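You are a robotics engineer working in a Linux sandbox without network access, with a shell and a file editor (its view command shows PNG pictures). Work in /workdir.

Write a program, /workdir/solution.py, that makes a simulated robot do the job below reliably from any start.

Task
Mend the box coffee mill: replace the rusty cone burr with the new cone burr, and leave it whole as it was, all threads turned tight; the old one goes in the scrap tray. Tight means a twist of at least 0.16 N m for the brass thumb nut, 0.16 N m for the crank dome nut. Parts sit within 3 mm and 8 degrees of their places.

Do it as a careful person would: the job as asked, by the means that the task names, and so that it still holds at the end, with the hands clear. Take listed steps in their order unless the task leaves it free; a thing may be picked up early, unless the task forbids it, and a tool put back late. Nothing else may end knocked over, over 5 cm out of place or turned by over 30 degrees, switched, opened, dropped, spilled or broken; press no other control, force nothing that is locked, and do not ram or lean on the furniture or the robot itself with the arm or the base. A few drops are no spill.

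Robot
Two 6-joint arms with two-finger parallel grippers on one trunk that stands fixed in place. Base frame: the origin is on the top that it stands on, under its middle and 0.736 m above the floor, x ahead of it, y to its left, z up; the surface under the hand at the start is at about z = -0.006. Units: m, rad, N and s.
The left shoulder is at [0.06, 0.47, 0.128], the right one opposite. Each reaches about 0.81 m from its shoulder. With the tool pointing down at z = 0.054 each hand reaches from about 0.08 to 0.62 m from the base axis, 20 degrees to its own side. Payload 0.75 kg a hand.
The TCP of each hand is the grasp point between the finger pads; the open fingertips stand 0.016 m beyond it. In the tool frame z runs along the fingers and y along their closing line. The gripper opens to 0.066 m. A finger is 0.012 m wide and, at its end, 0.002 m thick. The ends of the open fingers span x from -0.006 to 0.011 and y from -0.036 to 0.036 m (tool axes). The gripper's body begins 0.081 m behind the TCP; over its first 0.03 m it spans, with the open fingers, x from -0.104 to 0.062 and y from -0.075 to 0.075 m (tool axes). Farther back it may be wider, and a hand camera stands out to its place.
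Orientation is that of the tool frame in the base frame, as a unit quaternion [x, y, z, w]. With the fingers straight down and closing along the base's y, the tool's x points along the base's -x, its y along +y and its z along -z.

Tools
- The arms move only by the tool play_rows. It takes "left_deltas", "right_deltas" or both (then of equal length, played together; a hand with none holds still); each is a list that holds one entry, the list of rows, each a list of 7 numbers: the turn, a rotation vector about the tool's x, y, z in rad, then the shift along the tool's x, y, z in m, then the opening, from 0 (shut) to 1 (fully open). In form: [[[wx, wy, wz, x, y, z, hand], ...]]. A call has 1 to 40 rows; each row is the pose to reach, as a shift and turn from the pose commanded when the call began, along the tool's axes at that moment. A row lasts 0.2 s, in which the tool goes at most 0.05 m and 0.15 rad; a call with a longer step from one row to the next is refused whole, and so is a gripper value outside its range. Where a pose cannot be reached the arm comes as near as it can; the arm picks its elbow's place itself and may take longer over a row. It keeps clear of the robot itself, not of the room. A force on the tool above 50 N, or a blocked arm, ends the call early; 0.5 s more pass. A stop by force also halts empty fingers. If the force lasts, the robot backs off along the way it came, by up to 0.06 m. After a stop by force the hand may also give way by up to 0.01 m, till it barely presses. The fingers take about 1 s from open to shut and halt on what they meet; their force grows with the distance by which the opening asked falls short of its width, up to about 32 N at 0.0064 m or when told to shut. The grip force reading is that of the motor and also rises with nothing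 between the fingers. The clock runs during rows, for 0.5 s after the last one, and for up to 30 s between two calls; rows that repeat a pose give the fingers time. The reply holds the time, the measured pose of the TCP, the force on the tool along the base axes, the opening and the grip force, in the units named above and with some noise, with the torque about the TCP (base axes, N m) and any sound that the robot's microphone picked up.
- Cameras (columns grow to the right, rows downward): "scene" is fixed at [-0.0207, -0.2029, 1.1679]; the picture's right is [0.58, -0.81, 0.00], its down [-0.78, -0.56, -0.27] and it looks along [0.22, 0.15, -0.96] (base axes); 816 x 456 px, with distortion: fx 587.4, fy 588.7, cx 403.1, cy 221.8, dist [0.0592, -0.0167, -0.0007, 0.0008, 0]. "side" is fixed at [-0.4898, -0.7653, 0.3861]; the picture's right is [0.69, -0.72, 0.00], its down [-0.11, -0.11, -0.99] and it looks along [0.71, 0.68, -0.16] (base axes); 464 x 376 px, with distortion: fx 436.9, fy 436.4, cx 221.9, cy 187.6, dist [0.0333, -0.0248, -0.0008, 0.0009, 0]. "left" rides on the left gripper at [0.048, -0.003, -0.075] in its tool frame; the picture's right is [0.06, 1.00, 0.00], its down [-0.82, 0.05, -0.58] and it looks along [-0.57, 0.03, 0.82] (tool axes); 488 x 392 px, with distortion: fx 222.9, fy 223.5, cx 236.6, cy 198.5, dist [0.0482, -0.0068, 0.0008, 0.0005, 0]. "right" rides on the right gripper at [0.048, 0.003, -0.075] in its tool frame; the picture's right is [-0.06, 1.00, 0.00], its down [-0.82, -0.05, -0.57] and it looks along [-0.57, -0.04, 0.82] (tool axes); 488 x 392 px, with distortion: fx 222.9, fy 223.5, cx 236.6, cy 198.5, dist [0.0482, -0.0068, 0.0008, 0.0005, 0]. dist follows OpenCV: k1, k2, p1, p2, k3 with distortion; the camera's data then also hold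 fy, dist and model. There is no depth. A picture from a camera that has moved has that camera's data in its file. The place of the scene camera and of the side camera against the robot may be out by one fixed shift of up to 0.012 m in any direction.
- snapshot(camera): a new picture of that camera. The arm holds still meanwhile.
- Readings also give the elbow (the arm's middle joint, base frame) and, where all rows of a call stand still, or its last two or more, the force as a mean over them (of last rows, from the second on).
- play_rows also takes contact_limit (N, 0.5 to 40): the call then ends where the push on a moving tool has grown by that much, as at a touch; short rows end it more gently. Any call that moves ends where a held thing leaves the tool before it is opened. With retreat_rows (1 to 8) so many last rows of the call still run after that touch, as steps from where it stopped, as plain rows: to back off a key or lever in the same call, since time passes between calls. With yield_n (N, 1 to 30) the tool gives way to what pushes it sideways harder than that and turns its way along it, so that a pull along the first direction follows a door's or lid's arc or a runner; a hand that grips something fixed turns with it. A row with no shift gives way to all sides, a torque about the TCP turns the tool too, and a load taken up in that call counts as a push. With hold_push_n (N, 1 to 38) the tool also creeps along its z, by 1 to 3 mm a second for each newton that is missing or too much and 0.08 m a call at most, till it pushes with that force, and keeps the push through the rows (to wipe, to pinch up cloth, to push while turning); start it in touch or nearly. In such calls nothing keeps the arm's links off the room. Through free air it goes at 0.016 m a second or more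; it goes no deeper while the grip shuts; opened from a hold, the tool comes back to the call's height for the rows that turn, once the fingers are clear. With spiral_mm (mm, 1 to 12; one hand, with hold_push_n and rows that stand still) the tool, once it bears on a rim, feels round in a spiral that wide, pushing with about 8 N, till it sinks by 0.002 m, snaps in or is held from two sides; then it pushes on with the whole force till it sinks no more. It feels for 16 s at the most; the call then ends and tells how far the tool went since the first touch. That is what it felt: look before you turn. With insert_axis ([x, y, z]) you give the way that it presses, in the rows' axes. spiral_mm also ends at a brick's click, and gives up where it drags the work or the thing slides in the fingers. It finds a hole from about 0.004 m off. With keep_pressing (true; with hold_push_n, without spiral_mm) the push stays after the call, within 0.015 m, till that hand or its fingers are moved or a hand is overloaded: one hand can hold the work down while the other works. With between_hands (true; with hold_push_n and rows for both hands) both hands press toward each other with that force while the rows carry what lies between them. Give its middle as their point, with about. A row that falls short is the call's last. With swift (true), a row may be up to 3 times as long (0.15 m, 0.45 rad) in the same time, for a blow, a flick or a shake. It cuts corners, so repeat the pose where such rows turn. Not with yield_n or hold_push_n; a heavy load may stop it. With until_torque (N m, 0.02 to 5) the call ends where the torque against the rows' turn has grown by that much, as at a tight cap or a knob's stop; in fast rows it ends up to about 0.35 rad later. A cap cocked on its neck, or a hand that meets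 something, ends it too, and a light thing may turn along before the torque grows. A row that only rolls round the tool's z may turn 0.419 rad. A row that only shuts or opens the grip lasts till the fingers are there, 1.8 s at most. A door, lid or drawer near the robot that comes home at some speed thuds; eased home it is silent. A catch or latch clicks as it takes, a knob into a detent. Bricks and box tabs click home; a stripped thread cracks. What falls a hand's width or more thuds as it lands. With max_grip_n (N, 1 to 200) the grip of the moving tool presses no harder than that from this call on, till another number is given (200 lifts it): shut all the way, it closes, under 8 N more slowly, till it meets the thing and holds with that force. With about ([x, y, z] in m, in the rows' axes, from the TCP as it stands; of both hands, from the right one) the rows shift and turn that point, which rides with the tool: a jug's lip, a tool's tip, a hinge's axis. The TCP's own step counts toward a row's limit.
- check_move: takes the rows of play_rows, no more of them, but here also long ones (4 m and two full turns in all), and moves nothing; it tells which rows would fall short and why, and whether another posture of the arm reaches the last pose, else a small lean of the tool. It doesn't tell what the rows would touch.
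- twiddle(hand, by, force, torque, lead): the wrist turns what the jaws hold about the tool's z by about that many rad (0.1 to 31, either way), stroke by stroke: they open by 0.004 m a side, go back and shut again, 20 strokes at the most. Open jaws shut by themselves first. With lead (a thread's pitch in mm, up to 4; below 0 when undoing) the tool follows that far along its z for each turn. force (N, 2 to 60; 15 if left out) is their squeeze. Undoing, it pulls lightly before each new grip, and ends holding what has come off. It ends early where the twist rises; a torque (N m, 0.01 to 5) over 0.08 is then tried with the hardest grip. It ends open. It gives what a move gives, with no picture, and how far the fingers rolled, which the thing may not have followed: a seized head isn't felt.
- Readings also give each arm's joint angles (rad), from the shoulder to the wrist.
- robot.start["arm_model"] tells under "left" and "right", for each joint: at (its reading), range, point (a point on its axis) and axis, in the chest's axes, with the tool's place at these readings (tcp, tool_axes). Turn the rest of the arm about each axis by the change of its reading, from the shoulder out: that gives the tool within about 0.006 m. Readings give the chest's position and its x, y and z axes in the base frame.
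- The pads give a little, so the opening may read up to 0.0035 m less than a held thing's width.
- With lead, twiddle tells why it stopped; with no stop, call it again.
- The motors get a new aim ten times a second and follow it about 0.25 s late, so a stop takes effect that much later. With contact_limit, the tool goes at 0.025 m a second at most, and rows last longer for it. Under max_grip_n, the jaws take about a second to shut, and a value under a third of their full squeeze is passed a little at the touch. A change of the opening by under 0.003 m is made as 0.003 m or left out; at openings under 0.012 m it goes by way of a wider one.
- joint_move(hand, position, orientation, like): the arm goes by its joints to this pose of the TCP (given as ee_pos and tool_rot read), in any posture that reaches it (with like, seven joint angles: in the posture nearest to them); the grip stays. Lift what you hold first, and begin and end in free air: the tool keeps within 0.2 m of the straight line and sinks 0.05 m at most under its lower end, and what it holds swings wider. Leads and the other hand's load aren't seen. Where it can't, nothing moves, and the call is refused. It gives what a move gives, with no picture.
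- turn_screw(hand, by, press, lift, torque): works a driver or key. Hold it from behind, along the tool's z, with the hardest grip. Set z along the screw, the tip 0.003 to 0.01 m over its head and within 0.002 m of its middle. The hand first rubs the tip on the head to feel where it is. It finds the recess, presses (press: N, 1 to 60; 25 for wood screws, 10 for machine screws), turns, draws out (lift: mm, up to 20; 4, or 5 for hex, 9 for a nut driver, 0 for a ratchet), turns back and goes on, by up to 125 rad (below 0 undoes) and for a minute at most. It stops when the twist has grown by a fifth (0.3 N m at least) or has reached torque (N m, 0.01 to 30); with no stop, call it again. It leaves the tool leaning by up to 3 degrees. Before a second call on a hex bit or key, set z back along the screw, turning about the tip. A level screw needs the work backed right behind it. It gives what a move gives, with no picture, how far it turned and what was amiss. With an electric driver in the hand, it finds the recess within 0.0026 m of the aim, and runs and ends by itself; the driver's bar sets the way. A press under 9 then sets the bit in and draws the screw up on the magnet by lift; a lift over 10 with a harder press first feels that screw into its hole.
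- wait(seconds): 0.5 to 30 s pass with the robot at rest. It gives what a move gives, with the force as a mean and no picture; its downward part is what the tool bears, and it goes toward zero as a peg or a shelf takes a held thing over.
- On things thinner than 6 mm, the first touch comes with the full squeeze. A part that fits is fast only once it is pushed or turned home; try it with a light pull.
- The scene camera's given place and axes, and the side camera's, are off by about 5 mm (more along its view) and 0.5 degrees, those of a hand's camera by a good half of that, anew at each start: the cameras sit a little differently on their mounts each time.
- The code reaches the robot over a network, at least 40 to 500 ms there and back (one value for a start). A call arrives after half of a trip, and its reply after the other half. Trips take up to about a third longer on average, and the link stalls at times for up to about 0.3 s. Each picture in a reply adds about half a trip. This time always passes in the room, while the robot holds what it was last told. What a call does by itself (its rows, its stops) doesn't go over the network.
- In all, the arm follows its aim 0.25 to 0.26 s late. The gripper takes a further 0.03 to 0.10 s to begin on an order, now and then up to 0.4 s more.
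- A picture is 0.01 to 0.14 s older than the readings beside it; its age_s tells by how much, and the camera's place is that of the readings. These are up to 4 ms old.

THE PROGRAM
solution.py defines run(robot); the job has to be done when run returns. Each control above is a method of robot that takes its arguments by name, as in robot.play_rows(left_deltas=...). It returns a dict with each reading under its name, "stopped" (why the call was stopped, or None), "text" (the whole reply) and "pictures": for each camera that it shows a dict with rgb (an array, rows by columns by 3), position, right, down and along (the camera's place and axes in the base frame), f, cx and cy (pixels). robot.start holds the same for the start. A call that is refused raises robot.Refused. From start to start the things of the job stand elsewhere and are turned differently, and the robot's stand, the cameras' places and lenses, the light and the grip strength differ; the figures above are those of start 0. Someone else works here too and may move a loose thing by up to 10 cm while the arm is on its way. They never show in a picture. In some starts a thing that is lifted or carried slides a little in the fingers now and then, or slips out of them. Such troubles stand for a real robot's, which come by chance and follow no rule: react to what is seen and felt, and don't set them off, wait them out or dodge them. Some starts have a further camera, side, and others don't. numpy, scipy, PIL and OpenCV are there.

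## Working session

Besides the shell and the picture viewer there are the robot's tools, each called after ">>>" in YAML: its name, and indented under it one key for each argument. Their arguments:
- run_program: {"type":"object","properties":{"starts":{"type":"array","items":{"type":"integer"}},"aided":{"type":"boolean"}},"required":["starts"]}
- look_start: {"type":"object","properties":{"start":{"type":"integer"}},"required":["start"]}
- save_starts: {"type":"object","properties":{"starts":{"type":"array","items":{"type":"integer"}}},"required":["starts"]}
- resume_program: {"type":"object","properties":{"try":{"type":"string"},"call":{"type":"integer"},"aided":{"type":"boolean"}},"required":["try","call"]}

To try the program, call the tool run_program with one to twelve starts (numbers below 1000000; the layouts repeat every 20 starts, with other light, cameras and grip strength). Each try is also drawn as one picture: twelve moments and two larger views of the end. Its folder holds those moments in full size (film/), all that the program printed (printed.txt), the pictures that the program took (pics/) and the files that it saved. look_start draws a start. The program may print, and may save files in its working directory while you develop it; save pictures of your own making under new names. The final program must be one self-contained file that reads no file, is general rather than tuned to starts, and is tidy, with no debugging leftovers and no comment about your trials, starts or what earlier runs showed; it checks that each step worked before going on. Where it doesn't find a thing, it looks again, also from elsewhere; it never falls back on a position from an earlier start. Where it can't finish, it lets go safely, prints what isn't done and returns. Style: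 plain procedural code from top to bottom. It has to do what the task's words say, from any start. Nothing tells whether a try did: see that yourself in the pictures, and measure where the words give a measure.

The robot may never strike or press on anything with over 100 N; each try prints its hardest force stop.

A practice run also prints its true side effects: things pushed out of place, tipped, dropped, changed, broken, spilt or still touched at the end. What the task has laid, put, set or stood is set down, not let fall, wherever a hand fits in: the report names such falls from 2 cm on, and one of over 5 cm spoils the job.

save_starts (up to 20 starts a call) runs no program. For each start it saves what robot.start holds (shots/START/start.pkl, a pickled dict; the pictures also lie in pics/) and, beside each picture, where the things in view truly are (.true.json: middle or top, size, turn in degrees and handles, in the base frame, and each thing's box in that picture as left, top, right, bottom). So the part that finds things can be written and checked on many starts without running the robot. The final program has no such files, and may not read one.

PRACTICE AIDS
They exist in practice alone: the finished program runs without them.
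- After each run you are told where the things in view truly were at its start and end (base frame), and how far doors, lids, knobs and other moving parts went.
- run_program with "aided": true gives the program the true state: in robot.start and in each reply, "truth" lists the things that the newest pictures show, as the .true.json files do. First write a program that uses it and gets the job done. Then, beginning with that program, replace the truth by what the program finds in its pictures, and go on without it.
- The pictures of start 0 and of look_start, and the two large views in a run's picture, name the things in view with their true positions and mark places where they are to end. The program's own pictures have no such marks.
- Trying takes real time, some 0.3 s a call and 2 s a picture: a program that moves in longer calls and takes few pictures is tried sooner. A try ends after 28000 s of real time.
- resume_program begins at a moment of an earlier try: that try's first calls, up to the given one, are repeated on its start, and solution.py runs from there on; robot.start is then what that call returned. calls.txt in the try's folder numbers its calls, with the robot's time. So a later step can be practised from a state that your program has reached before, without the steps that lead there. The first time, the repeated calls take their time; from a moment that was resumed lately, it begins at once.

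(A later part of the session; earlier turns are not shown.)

View /workdir/tmp/m.jpg

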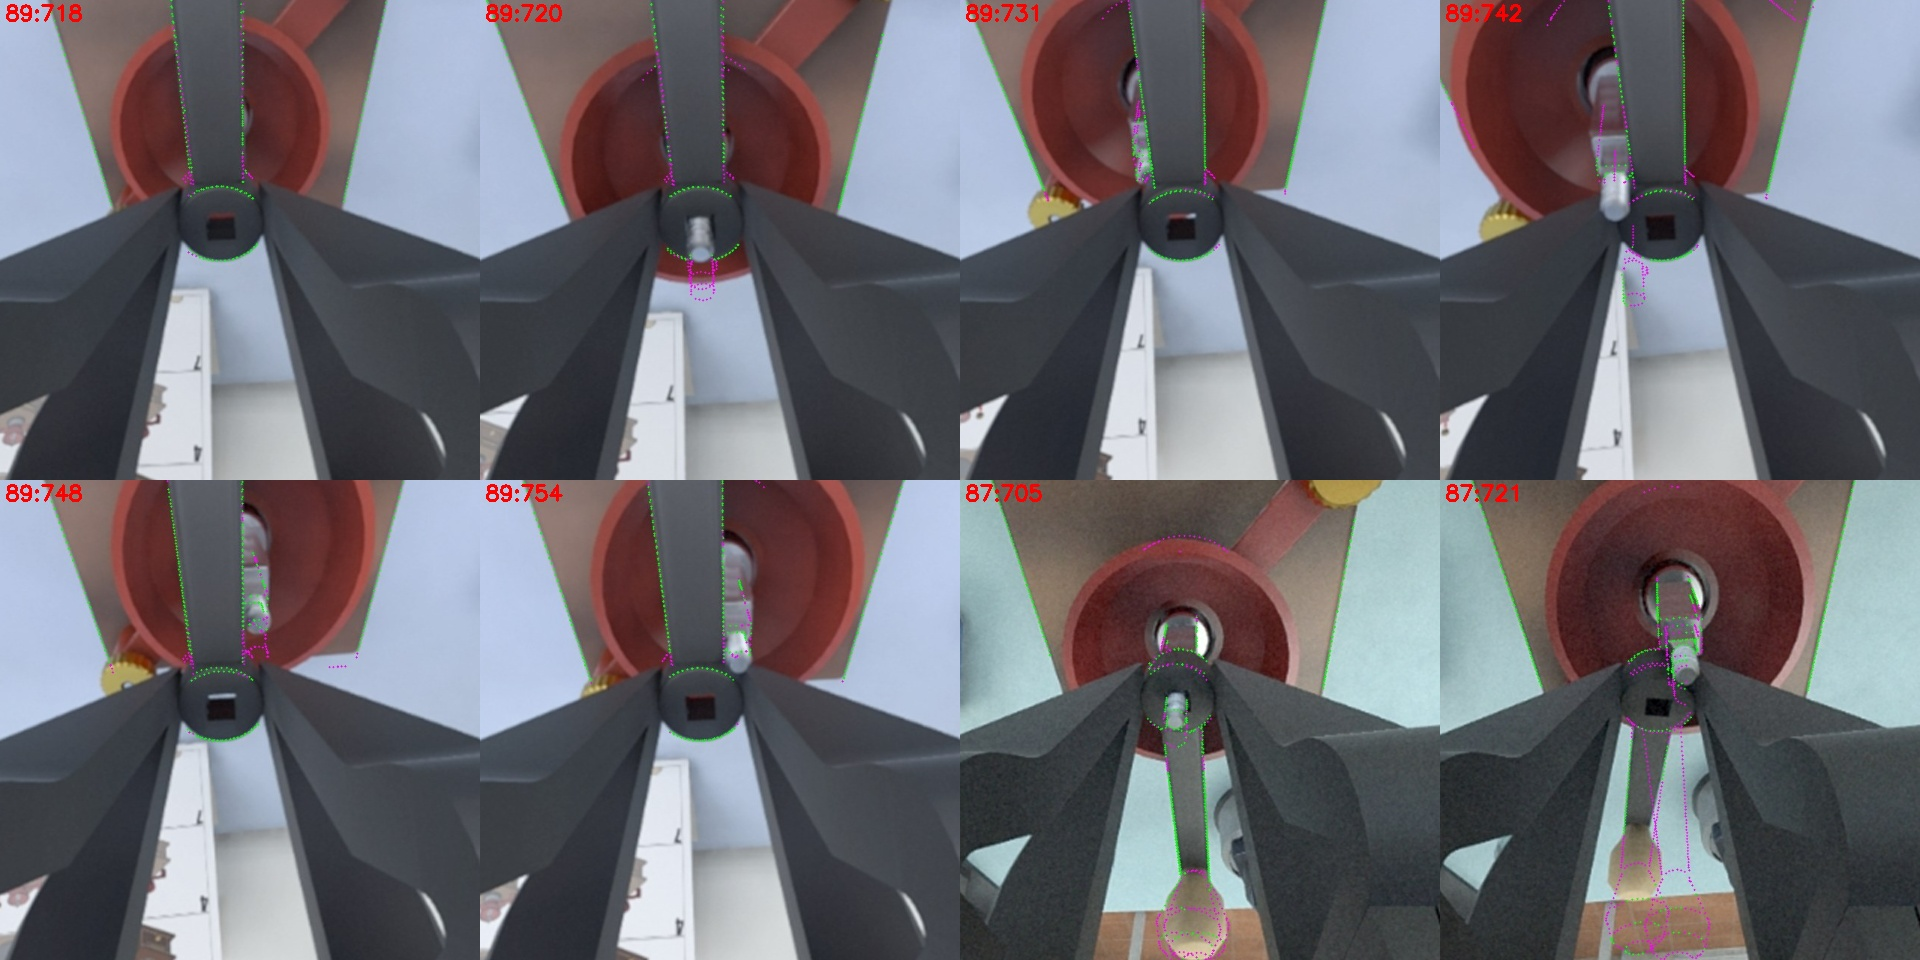

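```bash
cd /workdir && wc -l src/*.py && cat tmp/sub.py tmp/mk.sh build.sh && cat src/00_head.py src/10_pose.py
```

```text
   31 src/00_head.py
   79 src/10_pose.py
  111 src/20_model.py
  232 src/30_fit.py
  263 src/40_state.py
  186 src/50_move.py
  178 src/60_find.py
  180 src/70_plan.py
  464 src/80_work.py
  158 src/90_run.py
 1882 total
def sub(p,a,b,n=1):
    p=p if '/' in p else [f for f in __import__('glob').glob('/workdir/src/*.py') if p in f][0]
    s=open(p).read(); assert s.count(a)==n,(p,a,s.count(a)); open(p,'w').write(s.replace(a,b))
def put(name,text):
    "replace a whole top-level function"
    import re,glob
    for p in glob.glob('/workdir/src/*.py'):
        s=open(p).read(); m=re.search(r'^def %s\(.*?(?=^\S|\Z)'%name,s,re.S|re.M)
        if m:
            open(p,'w').write(s[:m.start()]+(text.strip('\n')+('\n\n\n' if name!='run' else '\n') if text else '')+s[m.end():]); return
    raise KeyError(name)
#!/bin/bash
# mk.sh run call first last [recover]
cat > /workdir/dev/e16.py <<X
def run(robot):
    w = load_world(robot, "/workdir/runs/$1/st/$(printf %04d $2).pkl")
    if ${5:-0}: attempt(w, recover, STEPS[$3][2])
    for _, step, part in STEPS[$3:$4 + 1]:
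        if not attempt(w, step, part): break
X
cd /workdir; ./build.sh dev dev/e16.py
#!/bin/bash
# build.sh final | dev [experiment file]
cd /workdir
if [ "$1" = final ]; then cat src/*.py | grep -v '#DEV' > solution.py
else cat src/*.py $2 dev/hooks.py > solution.py; fi
python3 -m py_compile solution.py && wc -l solution.py
"""Replace the rusty cone burr of a box coffee mill.

The mill is taken apart from the top down, its parts are stood on free spots of
the table, the burrs are swapped, and the mill is built up again.

The arms' readings are a few millimetres and degrees out, so all aiming is done
by sight: the outlines of simple solid models are fitted to the pictures, and
one Kalman filter keeps the poses of the parts, the size of the mill and the
errors of the arms and cameras.
"""
from types import SimpleNamespace

import cv2
import numpy as np
from scipy.spatial.transform import Rotation

MM = 0.001
DEG = np.pi / 180
HANDS = ("left", "right")
FULL_OPENING = 0.066
TIP = 0.016  # the fingertips stand this far beyond the TCP


class Trouble(Exception):
    """A step did not work out."""


class Lost(Trouble):
    """A thing is nowhere to be seen."""


# ---------------------------------------------------------------- poses

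def pose(place=(0, 0, 0), turn=(0, 0, 0)):
    T = np.eye(4)
    T[:3, :3] = cv2.Rodrigues(np.array(turn, float))[0]
    T[:3, 3] = place
    return T


def upright(place, yaw=0.0):
    return pose(place, (0, 0, yaw))


def raised(T, height):
    return pose((0, 0, height)) @ T


def inv(T):
    out = np.eye(4)
    out[:3, :3] = T[:3, :3].T
    out[:3, 3] = -T[:3, :3].T @ T[:3, 3]
    return out


def twist(T):
    """A pose as six numbers: rotation vector, then shift."""
    return np.r_[Rotation.from_matrix(T[:3, :3]).as_rotvec(), T[:3, 3]]


def untwist(six):
    return pose(six[3:], six[:3])


def apply(T, points):
    return np.asarray(points) @ T[:3, :3].T + T[:3, 3]


def adjoint(T):
    """Carries a small twist from the frame T into the frame that T is given in."""
    R = T[:3, :3]
    return np.block([[R, np.zeros((3, 3))], [np.cross(T[:3, 3], R.T).T, R]])


def from_axes(axes, place):
    return pose(place, Rotation.from_matrix(np.array(axes).T).as_rotvec())


def wrap(angle):
    return (angle + np.pi) % (2 * np.pi) - np.pi


def yaw_of(T):
    return np.arctan2(T[1, 0], T[0, 0])


def tilt_of(T):
    return np.arccos(np.clip(T[2, 2], -1, 1))


def tipped(T, tilt):
    """The pose with another tilt toward the same side."""
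    side = np.arctan2(T[1, 2], T[0, 2])
    return pose(T[:3, 3], (tilt - tilt_of(T)) * np.array([-np.sin(side), np.cos(side), 0])) @ pose(-T[:3, 3]) @ T


def pointing_down(place, heading, ahead=0.0, aside=0.0):
    """A tool pose whose camera faces the heading; the fingers lean ahead and to the left."""
    lean = pose(turn=(0, -ahead, 0)) @ pose(turn=(aside, 0, 0))
    return upright(place, heading) @ lean @ np.diag([-1.0, 1, -1, 1])


def lean_of(tool):
    return np.pi - tilt_of(tool)


def heading_of(tool):
    return np.arctan2(-tool[0, 1], tool[1, 1])
```

```bash
cd /workdir && cat src/80_work.py
```

```text
# ---------------------------------------------------------------- keeping an eye on things

LOOK_FROM = {"mill": 0.27, "tray": 0.17, "hopper": 0.19}  # heights of the hand that show large things whole

# The heights over their seats at which parts may catch on the way down.
LEDGES = {"new burr": 0.0698, "rusty burr": 0.0698, "hopper": 0.0417, "crank": 0.01}


def see(w, pic, name, least=0.22):
    """Measures a thing, allowing for the ways in which it may have moved."""
    if w.parent[name] == "table":
        creep, jump = doubt(0, 0.7, 1, 0), doubt(0, 8, 8, 0)
    elif w.parent[name] in HANDS:
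        creep, jump = doubt(0.2, 0.3, 0.15, 0.15), doubt(6, 4, 3, 3)
        if "burr" in name and on_pin(w, name):
            jump = doubt(0.5, 0, 1.5, 3)
    else:
        creep, jump = doubt(0, 0, 0, 0.7), doubt(0, 0, 0, 4) if name in NUTS else doubt(6, 5, 2, 4)
    return track(w, pic, name, creep, jump, least)


def look(w, hand, *names):
    """Measures things in a new picture from a hand; they must all be where they are thought to be."""
    pic = snapshot(w, hand)
    for name in names:
        if not see(w, pic, name):
            raise Trouble(f"the {name} is not where it was expected")
    return pic


def watched(w, part):
    """What has to be measured to know where a part is."""
    return ["mill"] * (w.parent[part] == "mill") + [part] * (part not in w.seated)


def look_at(w, point, distance, lean=0.0):
    """Takes a picture of a point with the hand and from the side that suit it, preferring a fresh view."""
    def cost(view):
        hand, T = view
        apart = [np.linalg.norm((T - old)[:3, 3] + 0.05 * (T - old)[:3, 0]) for old in w.views]
        detour = 30 * np.linalg.norm(T[:2, 3] - point[:2]) + 60 * (lean - lean_of(T))
        return awkwardness(w, hand, "ring burr", np.eye(4), T) + detour + 8 * np.exp(-np.array(apart) / 0.06).sum()

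    views = [(hand, pointing_down(point, heading * DEG, ahead) @ pose((back, 0, -distance)))
             for hand in HANDS for heading in range(0, 360, 20) for ahead, back in ((lean, 0.02), (0, 0.4 * distance))]
    hand, T = min(views, key=cost)
    w.views = w.views[-5:] + [T]
    w.arms[hand].opening = 1.0
    travel(w, hand, T)
    return snapshot(w, hand)


def overview(w):
    for hand in HANDS:
        if np.linalg.norm(where(w, hand)[:3, 3] - REST[hand][:3, 3]) > 0.04:
            travel(w, hand, REST[hand])
    pic = snapshot(w, "scene")
    map_table(w, pic)
    return pic


def search_pictures(w):
    """The view from above first, then the hands' views of the mill and of the table all round."""
    yield overview(w)
    for _ in range(3 * ("mill" in located(w))):
        yield look_at(w, where(w, "mill")[:3, 3], LOOK_FROM["mill"])
    for x, y in [(0.22, -0.28), (0.1, -0.18), (0.36, -0.1), (0.36, 0.1), (0.1, 0.18), (0.28, 0.3)]:
        yield look_at(w, np.array([x, y, 0]), 0.31)


def measure_tray(w, pic):
    """Tries trays of several lengths and widths on a picture, and keeps the one that fits best at the table's height."""
    def merit(size):
        w.shapes["tray"] = tray_shape(*np.array(size) / w.scale)
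        seen = match(w, pic, "tray")
        return seen.share - 20 * abs(seen.update[2][5])

    merit(max([(x, y)[::way] for x in range(49, 59, 2) for y in range(38, 48, 2) for way in (1, -1)], key=merit))


def way_it_lies(w, name, spot):
    """Tells from low views how a round part lies, which hardly shows from above; gives the last view too.
    From so low all faces of a nut mirror the room, and on the dome nut only the stronger edges tell."""
    all_alike = [dict(solid, stuff=SHAPES[name][0]["stuff"]) for solid in SHAPES[name]]
    merits = 1
    for count in range(5):
        pic, guess = look_at(w, spot, 0.06, 30 * DEG), imagined(w)
        guess.shapes = {**w.shapes, name: all_alike}
        judged = dict(pic, faint=60) if name == "dome nut" else pic
        shares, poses = map(np.array, zip(*[sighting(guess, judged, name, T) for T in poses_at(name, spot)]))
        merits *= shares + 0.01
        if name != "dome nut":
            merits /= [blotchiness(w, pic, name, T, spot) * (1.15 if tilt_of(T) > 0.1 else 1) for T in poses]
        best = poses[merits.argmax()]
        rivals = merits[poses[:, :3, 2] @ best[:3, 2] < 0.5]
        L("lies", fmt(best), f"{merits.max() / rivals.max():.2f} view {heading_of(w.views[-1])/DEG:.0f} {lean_of(w.views[-1])/DEG:.0f}", T_(name))  #DEV
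        if count and merits.max() > 1.6 * rivals.max():
            break
    return best, pic


def rests_at(w, pic, name, T):
    """Tells whether a picture shows a thing resting at about T, and if so notes that."""
    stand(w, name, T, doubt(0, 3, 10, 0 if name == "mill" else 2))
    if name == "tray":
        measure_tray(w, pic)
    if not track(w, pic, name, np.zeros(6), np.zeros(6), 0.4 if name in ("mill", "new burr", *NUTS) else 0.3):
        del w.parent[name]
    return name in w.parent


def confirm(w, name, T, region, last):
    """Looks from close by at a thing that was sighted at T; tells whether it is there.
    One that looks the same both ways round is taken to have turned least since it was last seen."""
    patch = np.array(PATCHES[name][2]) * MM
    spot = apply(T, patch)[:2]
    pic = look_at(w, np.r_[T[:2, 3], level_under(w, name, spot)], LOOK_FROM.get(name, 0.14))
    places = likely_places(w, pic, name, region & (np.linalg.norm(GRID - spot, axis=2) < 0.13)) + [(0.6, spot)]
    for _, T in sightings(w, pic, name, places)[:2]:
        if last is not None and name in ("mill", "hopper") and np.cos(yaw_of(T) - yaw_of(last)) < 0:
            T = T @ upright((0, 0, 0), np.pi)
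        if rests_at(w, pic, name, T):
            if name in ROUND and (last is not None or has_fallen_over(w, name)):
                T, pic = way_it_lies(w, name, apply(where(w, name), patch))
                return rests_at(w, pic, name, T)
            return True
    return False


def find(w, name):
    """Looks for a thing where it was last, and then all over the table."""
    if name in located(w):
        w.last_seen[name] = where(w, name)
        del w.parent[name]
    region = (np.linalg.norm(GRID, axis=2) > 0.06) & (GRID[..., 0] > -0.4 * np.abs(GRID[..., 1]))
    for other in located(w):
        if name in SEATS and other != "tray":
            region &= np.linalg.norm(GRID - where(w, other)[:2, 3], axis=2) > 0.025
    last = w.last_seen.get(name)
    if last is not None and name in SEATS and confirm(w, name, last, region, last):
        return
    for pic in search_pictures(w):
        for merit, T in sightings(w, pic, name, likely_places(w, pic, name, region & ~w.by_wall)):
            L("sighting", name, f"{merit:.2f}", fmt(T))  #DEV
            if merit > 0.1 and confirm(w, name, T, region, last):
                if pic["camera"] == "scene camera":
                    see(w, pic, name, 0.3)
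                return
    raise Lost(f"the {name} is nowhere to be seen")


def survey(w):
    """Calibrates the cameras and the arms, and finds the mill, the tray and the new burr."""
    overview(w)
    for hand in HANDS:
        calibrate_camera(w, hand)
    find(w, "mill")
    for hand, side in zip(HANDS, (-1, 1)):
        for heading in side * np.array([0.5, 1.25, 2.0]):
            travel(w, hand, pointing_down(where(w, "mill")[:3, 3], heading) @ pose((0.04, 0, -0.26)))
            see(w, snapshot(w, hand), "mill")
    w.mill_place = where(w, "mill")
    for name in ("tray", "new burr"):
        find(w, name)
    overview(w)


# ---------------------------------------------------------------- taking and leaving parts

def offset(w, part):
    """Where a part is, from its seat."""
    return where(w, part)[:3, 3] - seat_of(w, part)[:3, 3]


def turn_of(w, part):
    return yaw_of(inv(seat_of(w, part)) @ where(w, part))


def on_pin(w, part, margin=0.0):
    miss = offset(w, part)
    return np.hypot(*miss[:2]) < 0.012 and miss[2] < GRIPS[part].clear * w.scale + margin


def see_on_pin(w, pic, part, turn, heights, least=0.22):
    """Finds at which of several heights over its seat a part rests; tells whether it shows there."""
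    def share(height):
        at = raised(seat_of(w, part), height) @ upright((0, 0, 0), turn)
        attach(w, part, "mill", at, doubt(1.5, 3, 1, 1.5))
        return match(w, pic, part).share

    share(max(heights, key=share))
    return see(w, pic, part, least)


def close_in(w, hand, T):
    """Brings the fingertips to about a millimetre from where they are with the tool at T."""
    for leeway in np.linspace(1, 2, 7) * MM:
        miss = apply(T, (0, 0, TIP)) - apply(where(w, hand), (0, 0, TIP))
        if miss[2] > 2 * leeway or miss[2] < -0.02:
            move(w, hand, drawn_back(T, 0.015))
            move(w, hand, T, 0.006)
        elif max(np.hypot(*miss[:2]), -miss[2] / 1.5) > leeway or abs(yaw_of(inv(T) @ where(w, hand))) > 3 * DEG:
            nudge(w, hand, T, (0, 0, TIP), level=leeway * (2 if miss[2] > 0 else 1.5))
        else:
            return
    if np.linalg.norm(miss) > 5 * MM:
        raise Trouble(f"the {hand} hand does not get to its place")


def reach_for(w, hand, part, grasp):
    """Puts the open fingers round a part, looking at it on the way."""
    w.arms[hand].opening = GRIPS[part].opening / FULL_OPENING
    travel(w, hand, drawn_back(where(w, part) @ grasp, 0.08))
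    look(w, hand, *watched(w, part))
    move(w, hand, drawn_back(where(w, part) @ grasp, 0.035))
    look(w, hand, *watched(w, part))
    close_in(w, hand, where(w, part) @ grasp)
    look(w, hand, *watched(w, part))
    close_in(w, hand, where(w, part) @ grasp)


def take_hold(w, hand, part):
    if abs(grip(w, hand, 0) - GRIPS[part].width * w.scale) > 3 * MM:
        raise Trouble(f"the fingers did not close on the {part}")
    attach(w, part, hand, where(w, part), doubt(1, 2, 1.5, 1))
    w.arms[hand].holds = part
    look(w, hand, part)


def let_go(w, hand, part, place):
    """Opens the fingers, draws back, and makes sure that the part stands."""
    at = where(w, part)
    grip(w, hand, GRIPS[part].opening)
    w.arms[hand].holds = None
    attach(w, part, "table", tipped(at, nearest_rest(part, at)[0]), doubt(0, 2, 2, 2))
    move(w, hand, drawn_back(where(w, hand), 0.04), 0.012)
    if place != "mill":
        look(w, hand, part)
    elif not see_on_pin(w, look(w, hand, "mill"), part, turn_of(w, part), [0, offset(w, part)[2]]):
        raise Trouble(f"the {part} has not stayed on the mill")


def holding(w, part, T):
    """The tool's pose that puts the held part at T."""
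    return T @ inv(w.local[part])


def over_seat(w, part, height, turn):
    return holding(w, part, raised(seat_of(w, part), height) @ upright((0, 0, 0), turn))


def easy_turn(w, hand, part):
    """The turn of a held part that takes off the twist that the hand feels."""
    return turn_of(w, part) + (0.6 if "burr" in part else 0.3) * w.arms[hand].twist


def pushing(w, hand, force=3):
    return dict(hold_push_n=force, insert_axis=(-where(w, hand)[2, :3]).tolist())


def lift_off(w, hand, part):
    """Draws a part up off its pin in stages, and puts it back if the mill comes along."""
    start, top = offset(w, part)[2], GRIPS[part].clear * w.scale + 0.008
    for _ in range(12):
        height, turn = offset(w, part)[2], easy_turn(w, hand, part)
        if height > top - 0.004:
            return
        move(w, hand, over_seat(w, part, min(height + 0.008 + 0.6 * (height - start), top + 0.004), turn), 0.006)
        pic, guess = snapshot(w, hand), imagined(w)
        track(guess, pic, "mill", doubt(2, 1, 3, 5), doubt(5, 3, 6, 10))
        if (seat_of(guess, part) - seat_of(w, part))[2, 3] > 4 * MM:
            move(w, hand, over_seat(w, part, start, turn), 0.004)
            let_go(w, hand, part, "mill")
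            raise Trouble(f"the {part} sticks on the mill")
        see(w, pic, "mill")
    raise Trouble(f"the {part} does not come clear of the mill")


def set_down(w, hand, part, place):
    """Stands the held part on the table or in the tray."""
    _, goal = best_goal(w, hand, part, inv(w.local[part]), place)
    if goal is None:
        raise Trouble(f"there is no room for the {part}")
    travel(w, hand, holding(w, part, raised(goal, 0.09)))
    sure = see(w, snapshot(w, hand), part)
    if place == "tray":
        look(w, hand, "tray")
        goal = upright(where(w, "tray")[:3, 3] + (0, 0, 3.5 * MM), yaw_of(goal))
    move(w, hand, holding(w, part, raised(goal, 0.025)))
    if sure:
        move(w, hand, holding(w, part, raised(goal, 3 * MM)), 0.006)
    ease(w, hand)
    in_place(w, hand, [(0, 0)] * (5 if sure else 25), **pushing(w, hand))
    let_go(w, hand, part, place)


def line_up(w, hand, part, height, turn, within=0.7 * MM):
    """Brings a held part down to a height over its seat, and into line with it."""
    move(w, hand, over_seat(w, part, height, turn), 0.006)
    for _ in range(6):
        look(w, hand, "mill", part)
        miss = offset(w, part)
        askew = abs(wrap(turn_of(w, part) - turn)) * 0.075 * (part == "hopper")
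        if np.hypot(*miss[:2]) + askew / 2 < within:
            return
        nudge(w, hand, over_seat(w, part, min(height, miss[2]), turn), w.local[part][:3, 3], level=2.5 * MM)


def bear_down(w, hand, part, turn):
    """Bears lightly on a part while steering and twisting it; gives its height over its seat."""
    nudge(w, hand, over_seat(w, part, offset(w, part)[2], turn), w.local[part][:3, 3], bearing=True)
    L("BEAR", f"{w.arms[hand].twist:.2f}")  #DEV
    look(w, hand, "mill", part)
    return offset(w, part)[2]


def get_past_ledge(w, hand, part, turn):
    """Starts the hopper on its studs, or twists the cone until it drops onto the spindle's square."""
    ledge, square = LEDGES[part] * w.scale, part == "new burr"
    middles = [33, 11, -11, -33, -22, 0, 22, 44, 28, 6, -16, -38] if square else [0] * 4
    twists = [12, 12, 4, -4, -12, -7] if square else [0, 0, 0, 0.5, -0.5, 0]
    for middle in turn + np.array(middles) * DEG:
        line_up(w, hand, part, ledge + 0.015, middle, 1.5 * MM if square else 3 * MM)
        line_up(w, hand, part, ledge + 3.5 * MM, middle)
        caught = False
        for aim in middle + np.array(twists) * DEG:
            height = bear_down(w, hand, part, easy_turn(w, hand, part) if caught else aim)
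            if height < ledge - (2 if square else 4) * MM:
                return
            caught = square and abs(w.arms[hand].twist) > 0.13
        move(w, hand, raised(where(w, hand), 0.012))
    raise Trouble(f"the {part} does not go on")


def feel_for_pin(w, hand, part, turn):
    """Lets the hand feel round until a nut is on its thread, or the crank on its square."""
    top = GRIPS[part].clear * w.scale
    hover, depth = (top + 8 * MM, 5 * MM) if part == "crank" else (top + 4 * MM, top - 2 * MM)
    height = hover
    for spiral in (3, 3, 4, 4, 5):
        line_up(w, hand, part, height, turn)
        ease(w, hand)
        in_place(w, hand, [(0, 0)] * 2, spiral_mm=spiral, **pushing(w, hand, 4))
        look(w, hand, "mill", part)
        miss = offset(w, part)
        if miss[2] > top - 2 * MM or np.hypot(*miss[:2]) > 4 * MM:
            move(w, hand, raised(where(w, hand), top + 0.02 - miss[2]))
            height = hover
        elif miss[2] > depth:
            height = miss[2] + 4 * MM
        else:
            return
    raise Trouble(f"the {part} does not go on")


def bring_over(w, hand, part):
    """Carries the held part to above its pin; gives the turn that it is to have there."""
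    turn = yaw_of(inv(seat_of(w, part)) @ best_goal(w, hand, part, inv(w.local[part]), "mill")[1])
    travel(w, hand, over_seat(w, part, GRIPS[part].clear * w.scale + 0.025, turn))
    look(w, hand, "mill", part)
    return turn


def slide_on(w, hand, part, turn):
    """Threads a burr or the hopper over the spindle and takes it down to its seat."""
    def aim():
        return easy_turn(w, hand, part) if part == "new burr" else turn

    line_up(w, hand, part, GRIPS[part].clear * w.scale + 4 * MM, turn, (1.2 if part == "new burr" else 3) * MM)
    if part in LEDGES:
        get_past_ledge(w, hand, part, turn)
    line_up(w, hand, part, (0.018 if part == "hopper" else 0.034) * w.scale, aim(), 2 * MM)
    line_up(w, hand, part, 4 * MM, aim(), MM)
    for _ in range(5):
        if bear_down(w, hand, part, aim()) < 1.8 * MM:
            break
    if offset(w, part)[2] > 0.015:
        raise Trouble(f"the {part} does not slide down")


# ---------------------------------------------------------------- nuts

SNUG, FIRM, TIGHT = 0.08, 0.15, 0.22  # N m as read, which includes the friction of the wrist
DROOP = pose((0, 0, MM), (0, 5 * DEG, 0))  # how the crank hangs while its nut is loose


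def round_nut(w, part, grasp, sense):
    """The tool's pose at the start of a stroke; sense is 1 to do a nut up and -1 to undo it."""
    return upright(seat_of(w, part)[:3, 3], yaw_of(where(w, part))) @ grasp @ pose(turn=(0, 0, -sense * STROKE / 2))


def spin_nut(w, hand, part, grasp, sense, **options):
    """Gives a nut three quick strokes; tells whether a stop on torque cut them short.
    The strokes drag the mill a little, so the fingers keep to the side where it belongs."""
    strayed = ((where(w, "mill") - w.mill_place) @ SEATS[part])[:3, 3] * (1, 1, 0)
    close_in(w, hand, pose(np.clip(-0.12 * strayed, -1.5 * MM, 1.5 * MM)) @ round_nut(w, part, grasp, sense))
    angles = np.linspace(0, sense * STROKE, 5)
    stroke = [(angle, 0) for angle in angles] + [(angle, GRIPS[part].opening) for angle in angles[::-1]]
    stiff = in_place(w, hand, stroke * 3, **options)
    if stiff:
        grip(w, hand, GRIPS[part].opening)
    look(w, hand, "mill", part)
    return stiff


def is_tight(twists):
    """Single readings are noisy, so it takes several that are well over the mark."""
    return np.maximum(np.array(twists) - TIGHT, 0).sum() > 0.28


def wring_nut(w, hand, part, grasp, sense, earlier=()):
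    """Turns a nut in small steps, pressing down so that the mill stays put, until it is
    tight or the fingers begin to slide off; gives the twists that it has taken so far."""
    close_in(w, hand, round_nut(w, part, grasp, sense))
    grip(w, hand, 0)
    press(w, hand)
    start, twists = where(w, hand), list(earlier)
    for _ in range(8):
        in_place(w, hand, [(sense * (0.07 if part == "dome nut" else 0.13), 0)] * 4)
        twists.append(w.arms[hand].twist)
        if is_tight(twists) or np.hypot(*(where(w, hand) - start)[:2, 3]) > 4 * MM:
            break
    L("twists", 0, np.array([0] + twists[len(earlier):]) * 100)  #DEV
    ease(w, hand)
    grip(w, hand, GRIPS[part].opening)
    look(w, hand, "mill", part)
    return twists


def undo_nut(w, hand, part, grasp):
    """Turns a nut until it no longer rises."""
    attach(w, part, "mill", where(w, part), doubt(0, 0, 0, 1))
    if all(np.mean(wring_nut(w, hand, part, grasp, -1)[-3:]) < -FIRM for _ in range(4)):
        raise Trouble(f"the {part} does not come loose")
    if "crank" in w.seated:
        attach(w, "crank", "mill", seat_of(w, "crank") @ DROOP, doubt(3, 5, 1, 1))
    heights = [0, 0]
    for _ in range(18):
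        spin_nut(w, hand, part, grasp, -1)
        heights.append(offset(w, part)[2])
        if heights[-1] > 3 * MM and heights[-1] - heights[-3] < 0.5 * MM:
            move(w, hand, raised(where(w, part) @ grasp, 0.015))
            close_in(w, hand, where(w, part) @ grasp)
            return
    raise Trouble(f"the {part} does not come undone")


def do_up_nut(w, hand, part):
    """Runs the nut that the hand has set on its thread down, and tightens it."""
    grasp = ways_to_grip(w, part)[0]
    on_thread = raised(upright(seat_of(w, part)[:3, 3], heading_of(where(w, hand))), offset(w, part)[2])
    grip(w, hand, GRIPS[part].opening)
    w.arms[hand].holds = None
    attach(w, part, "mill", on_thread, doubt(0, 0, 0, 2))
    look(w, hand, "mill", part)
    twists = [0]
    for _ in range(30):
        stiff = max(twists[-3:]) > FIRM or spin_nut(w, hand, part, grasp, 1, until_torque=SNUG)
        twists = wring_nut(w, hand, part, grasp, 1, twists) if stiff and offset(w, part)[2] < 2.5 * MM else [0]
        if is_tight(twists):
            return
    raise Trouble(f"the {part} does not do up")
```

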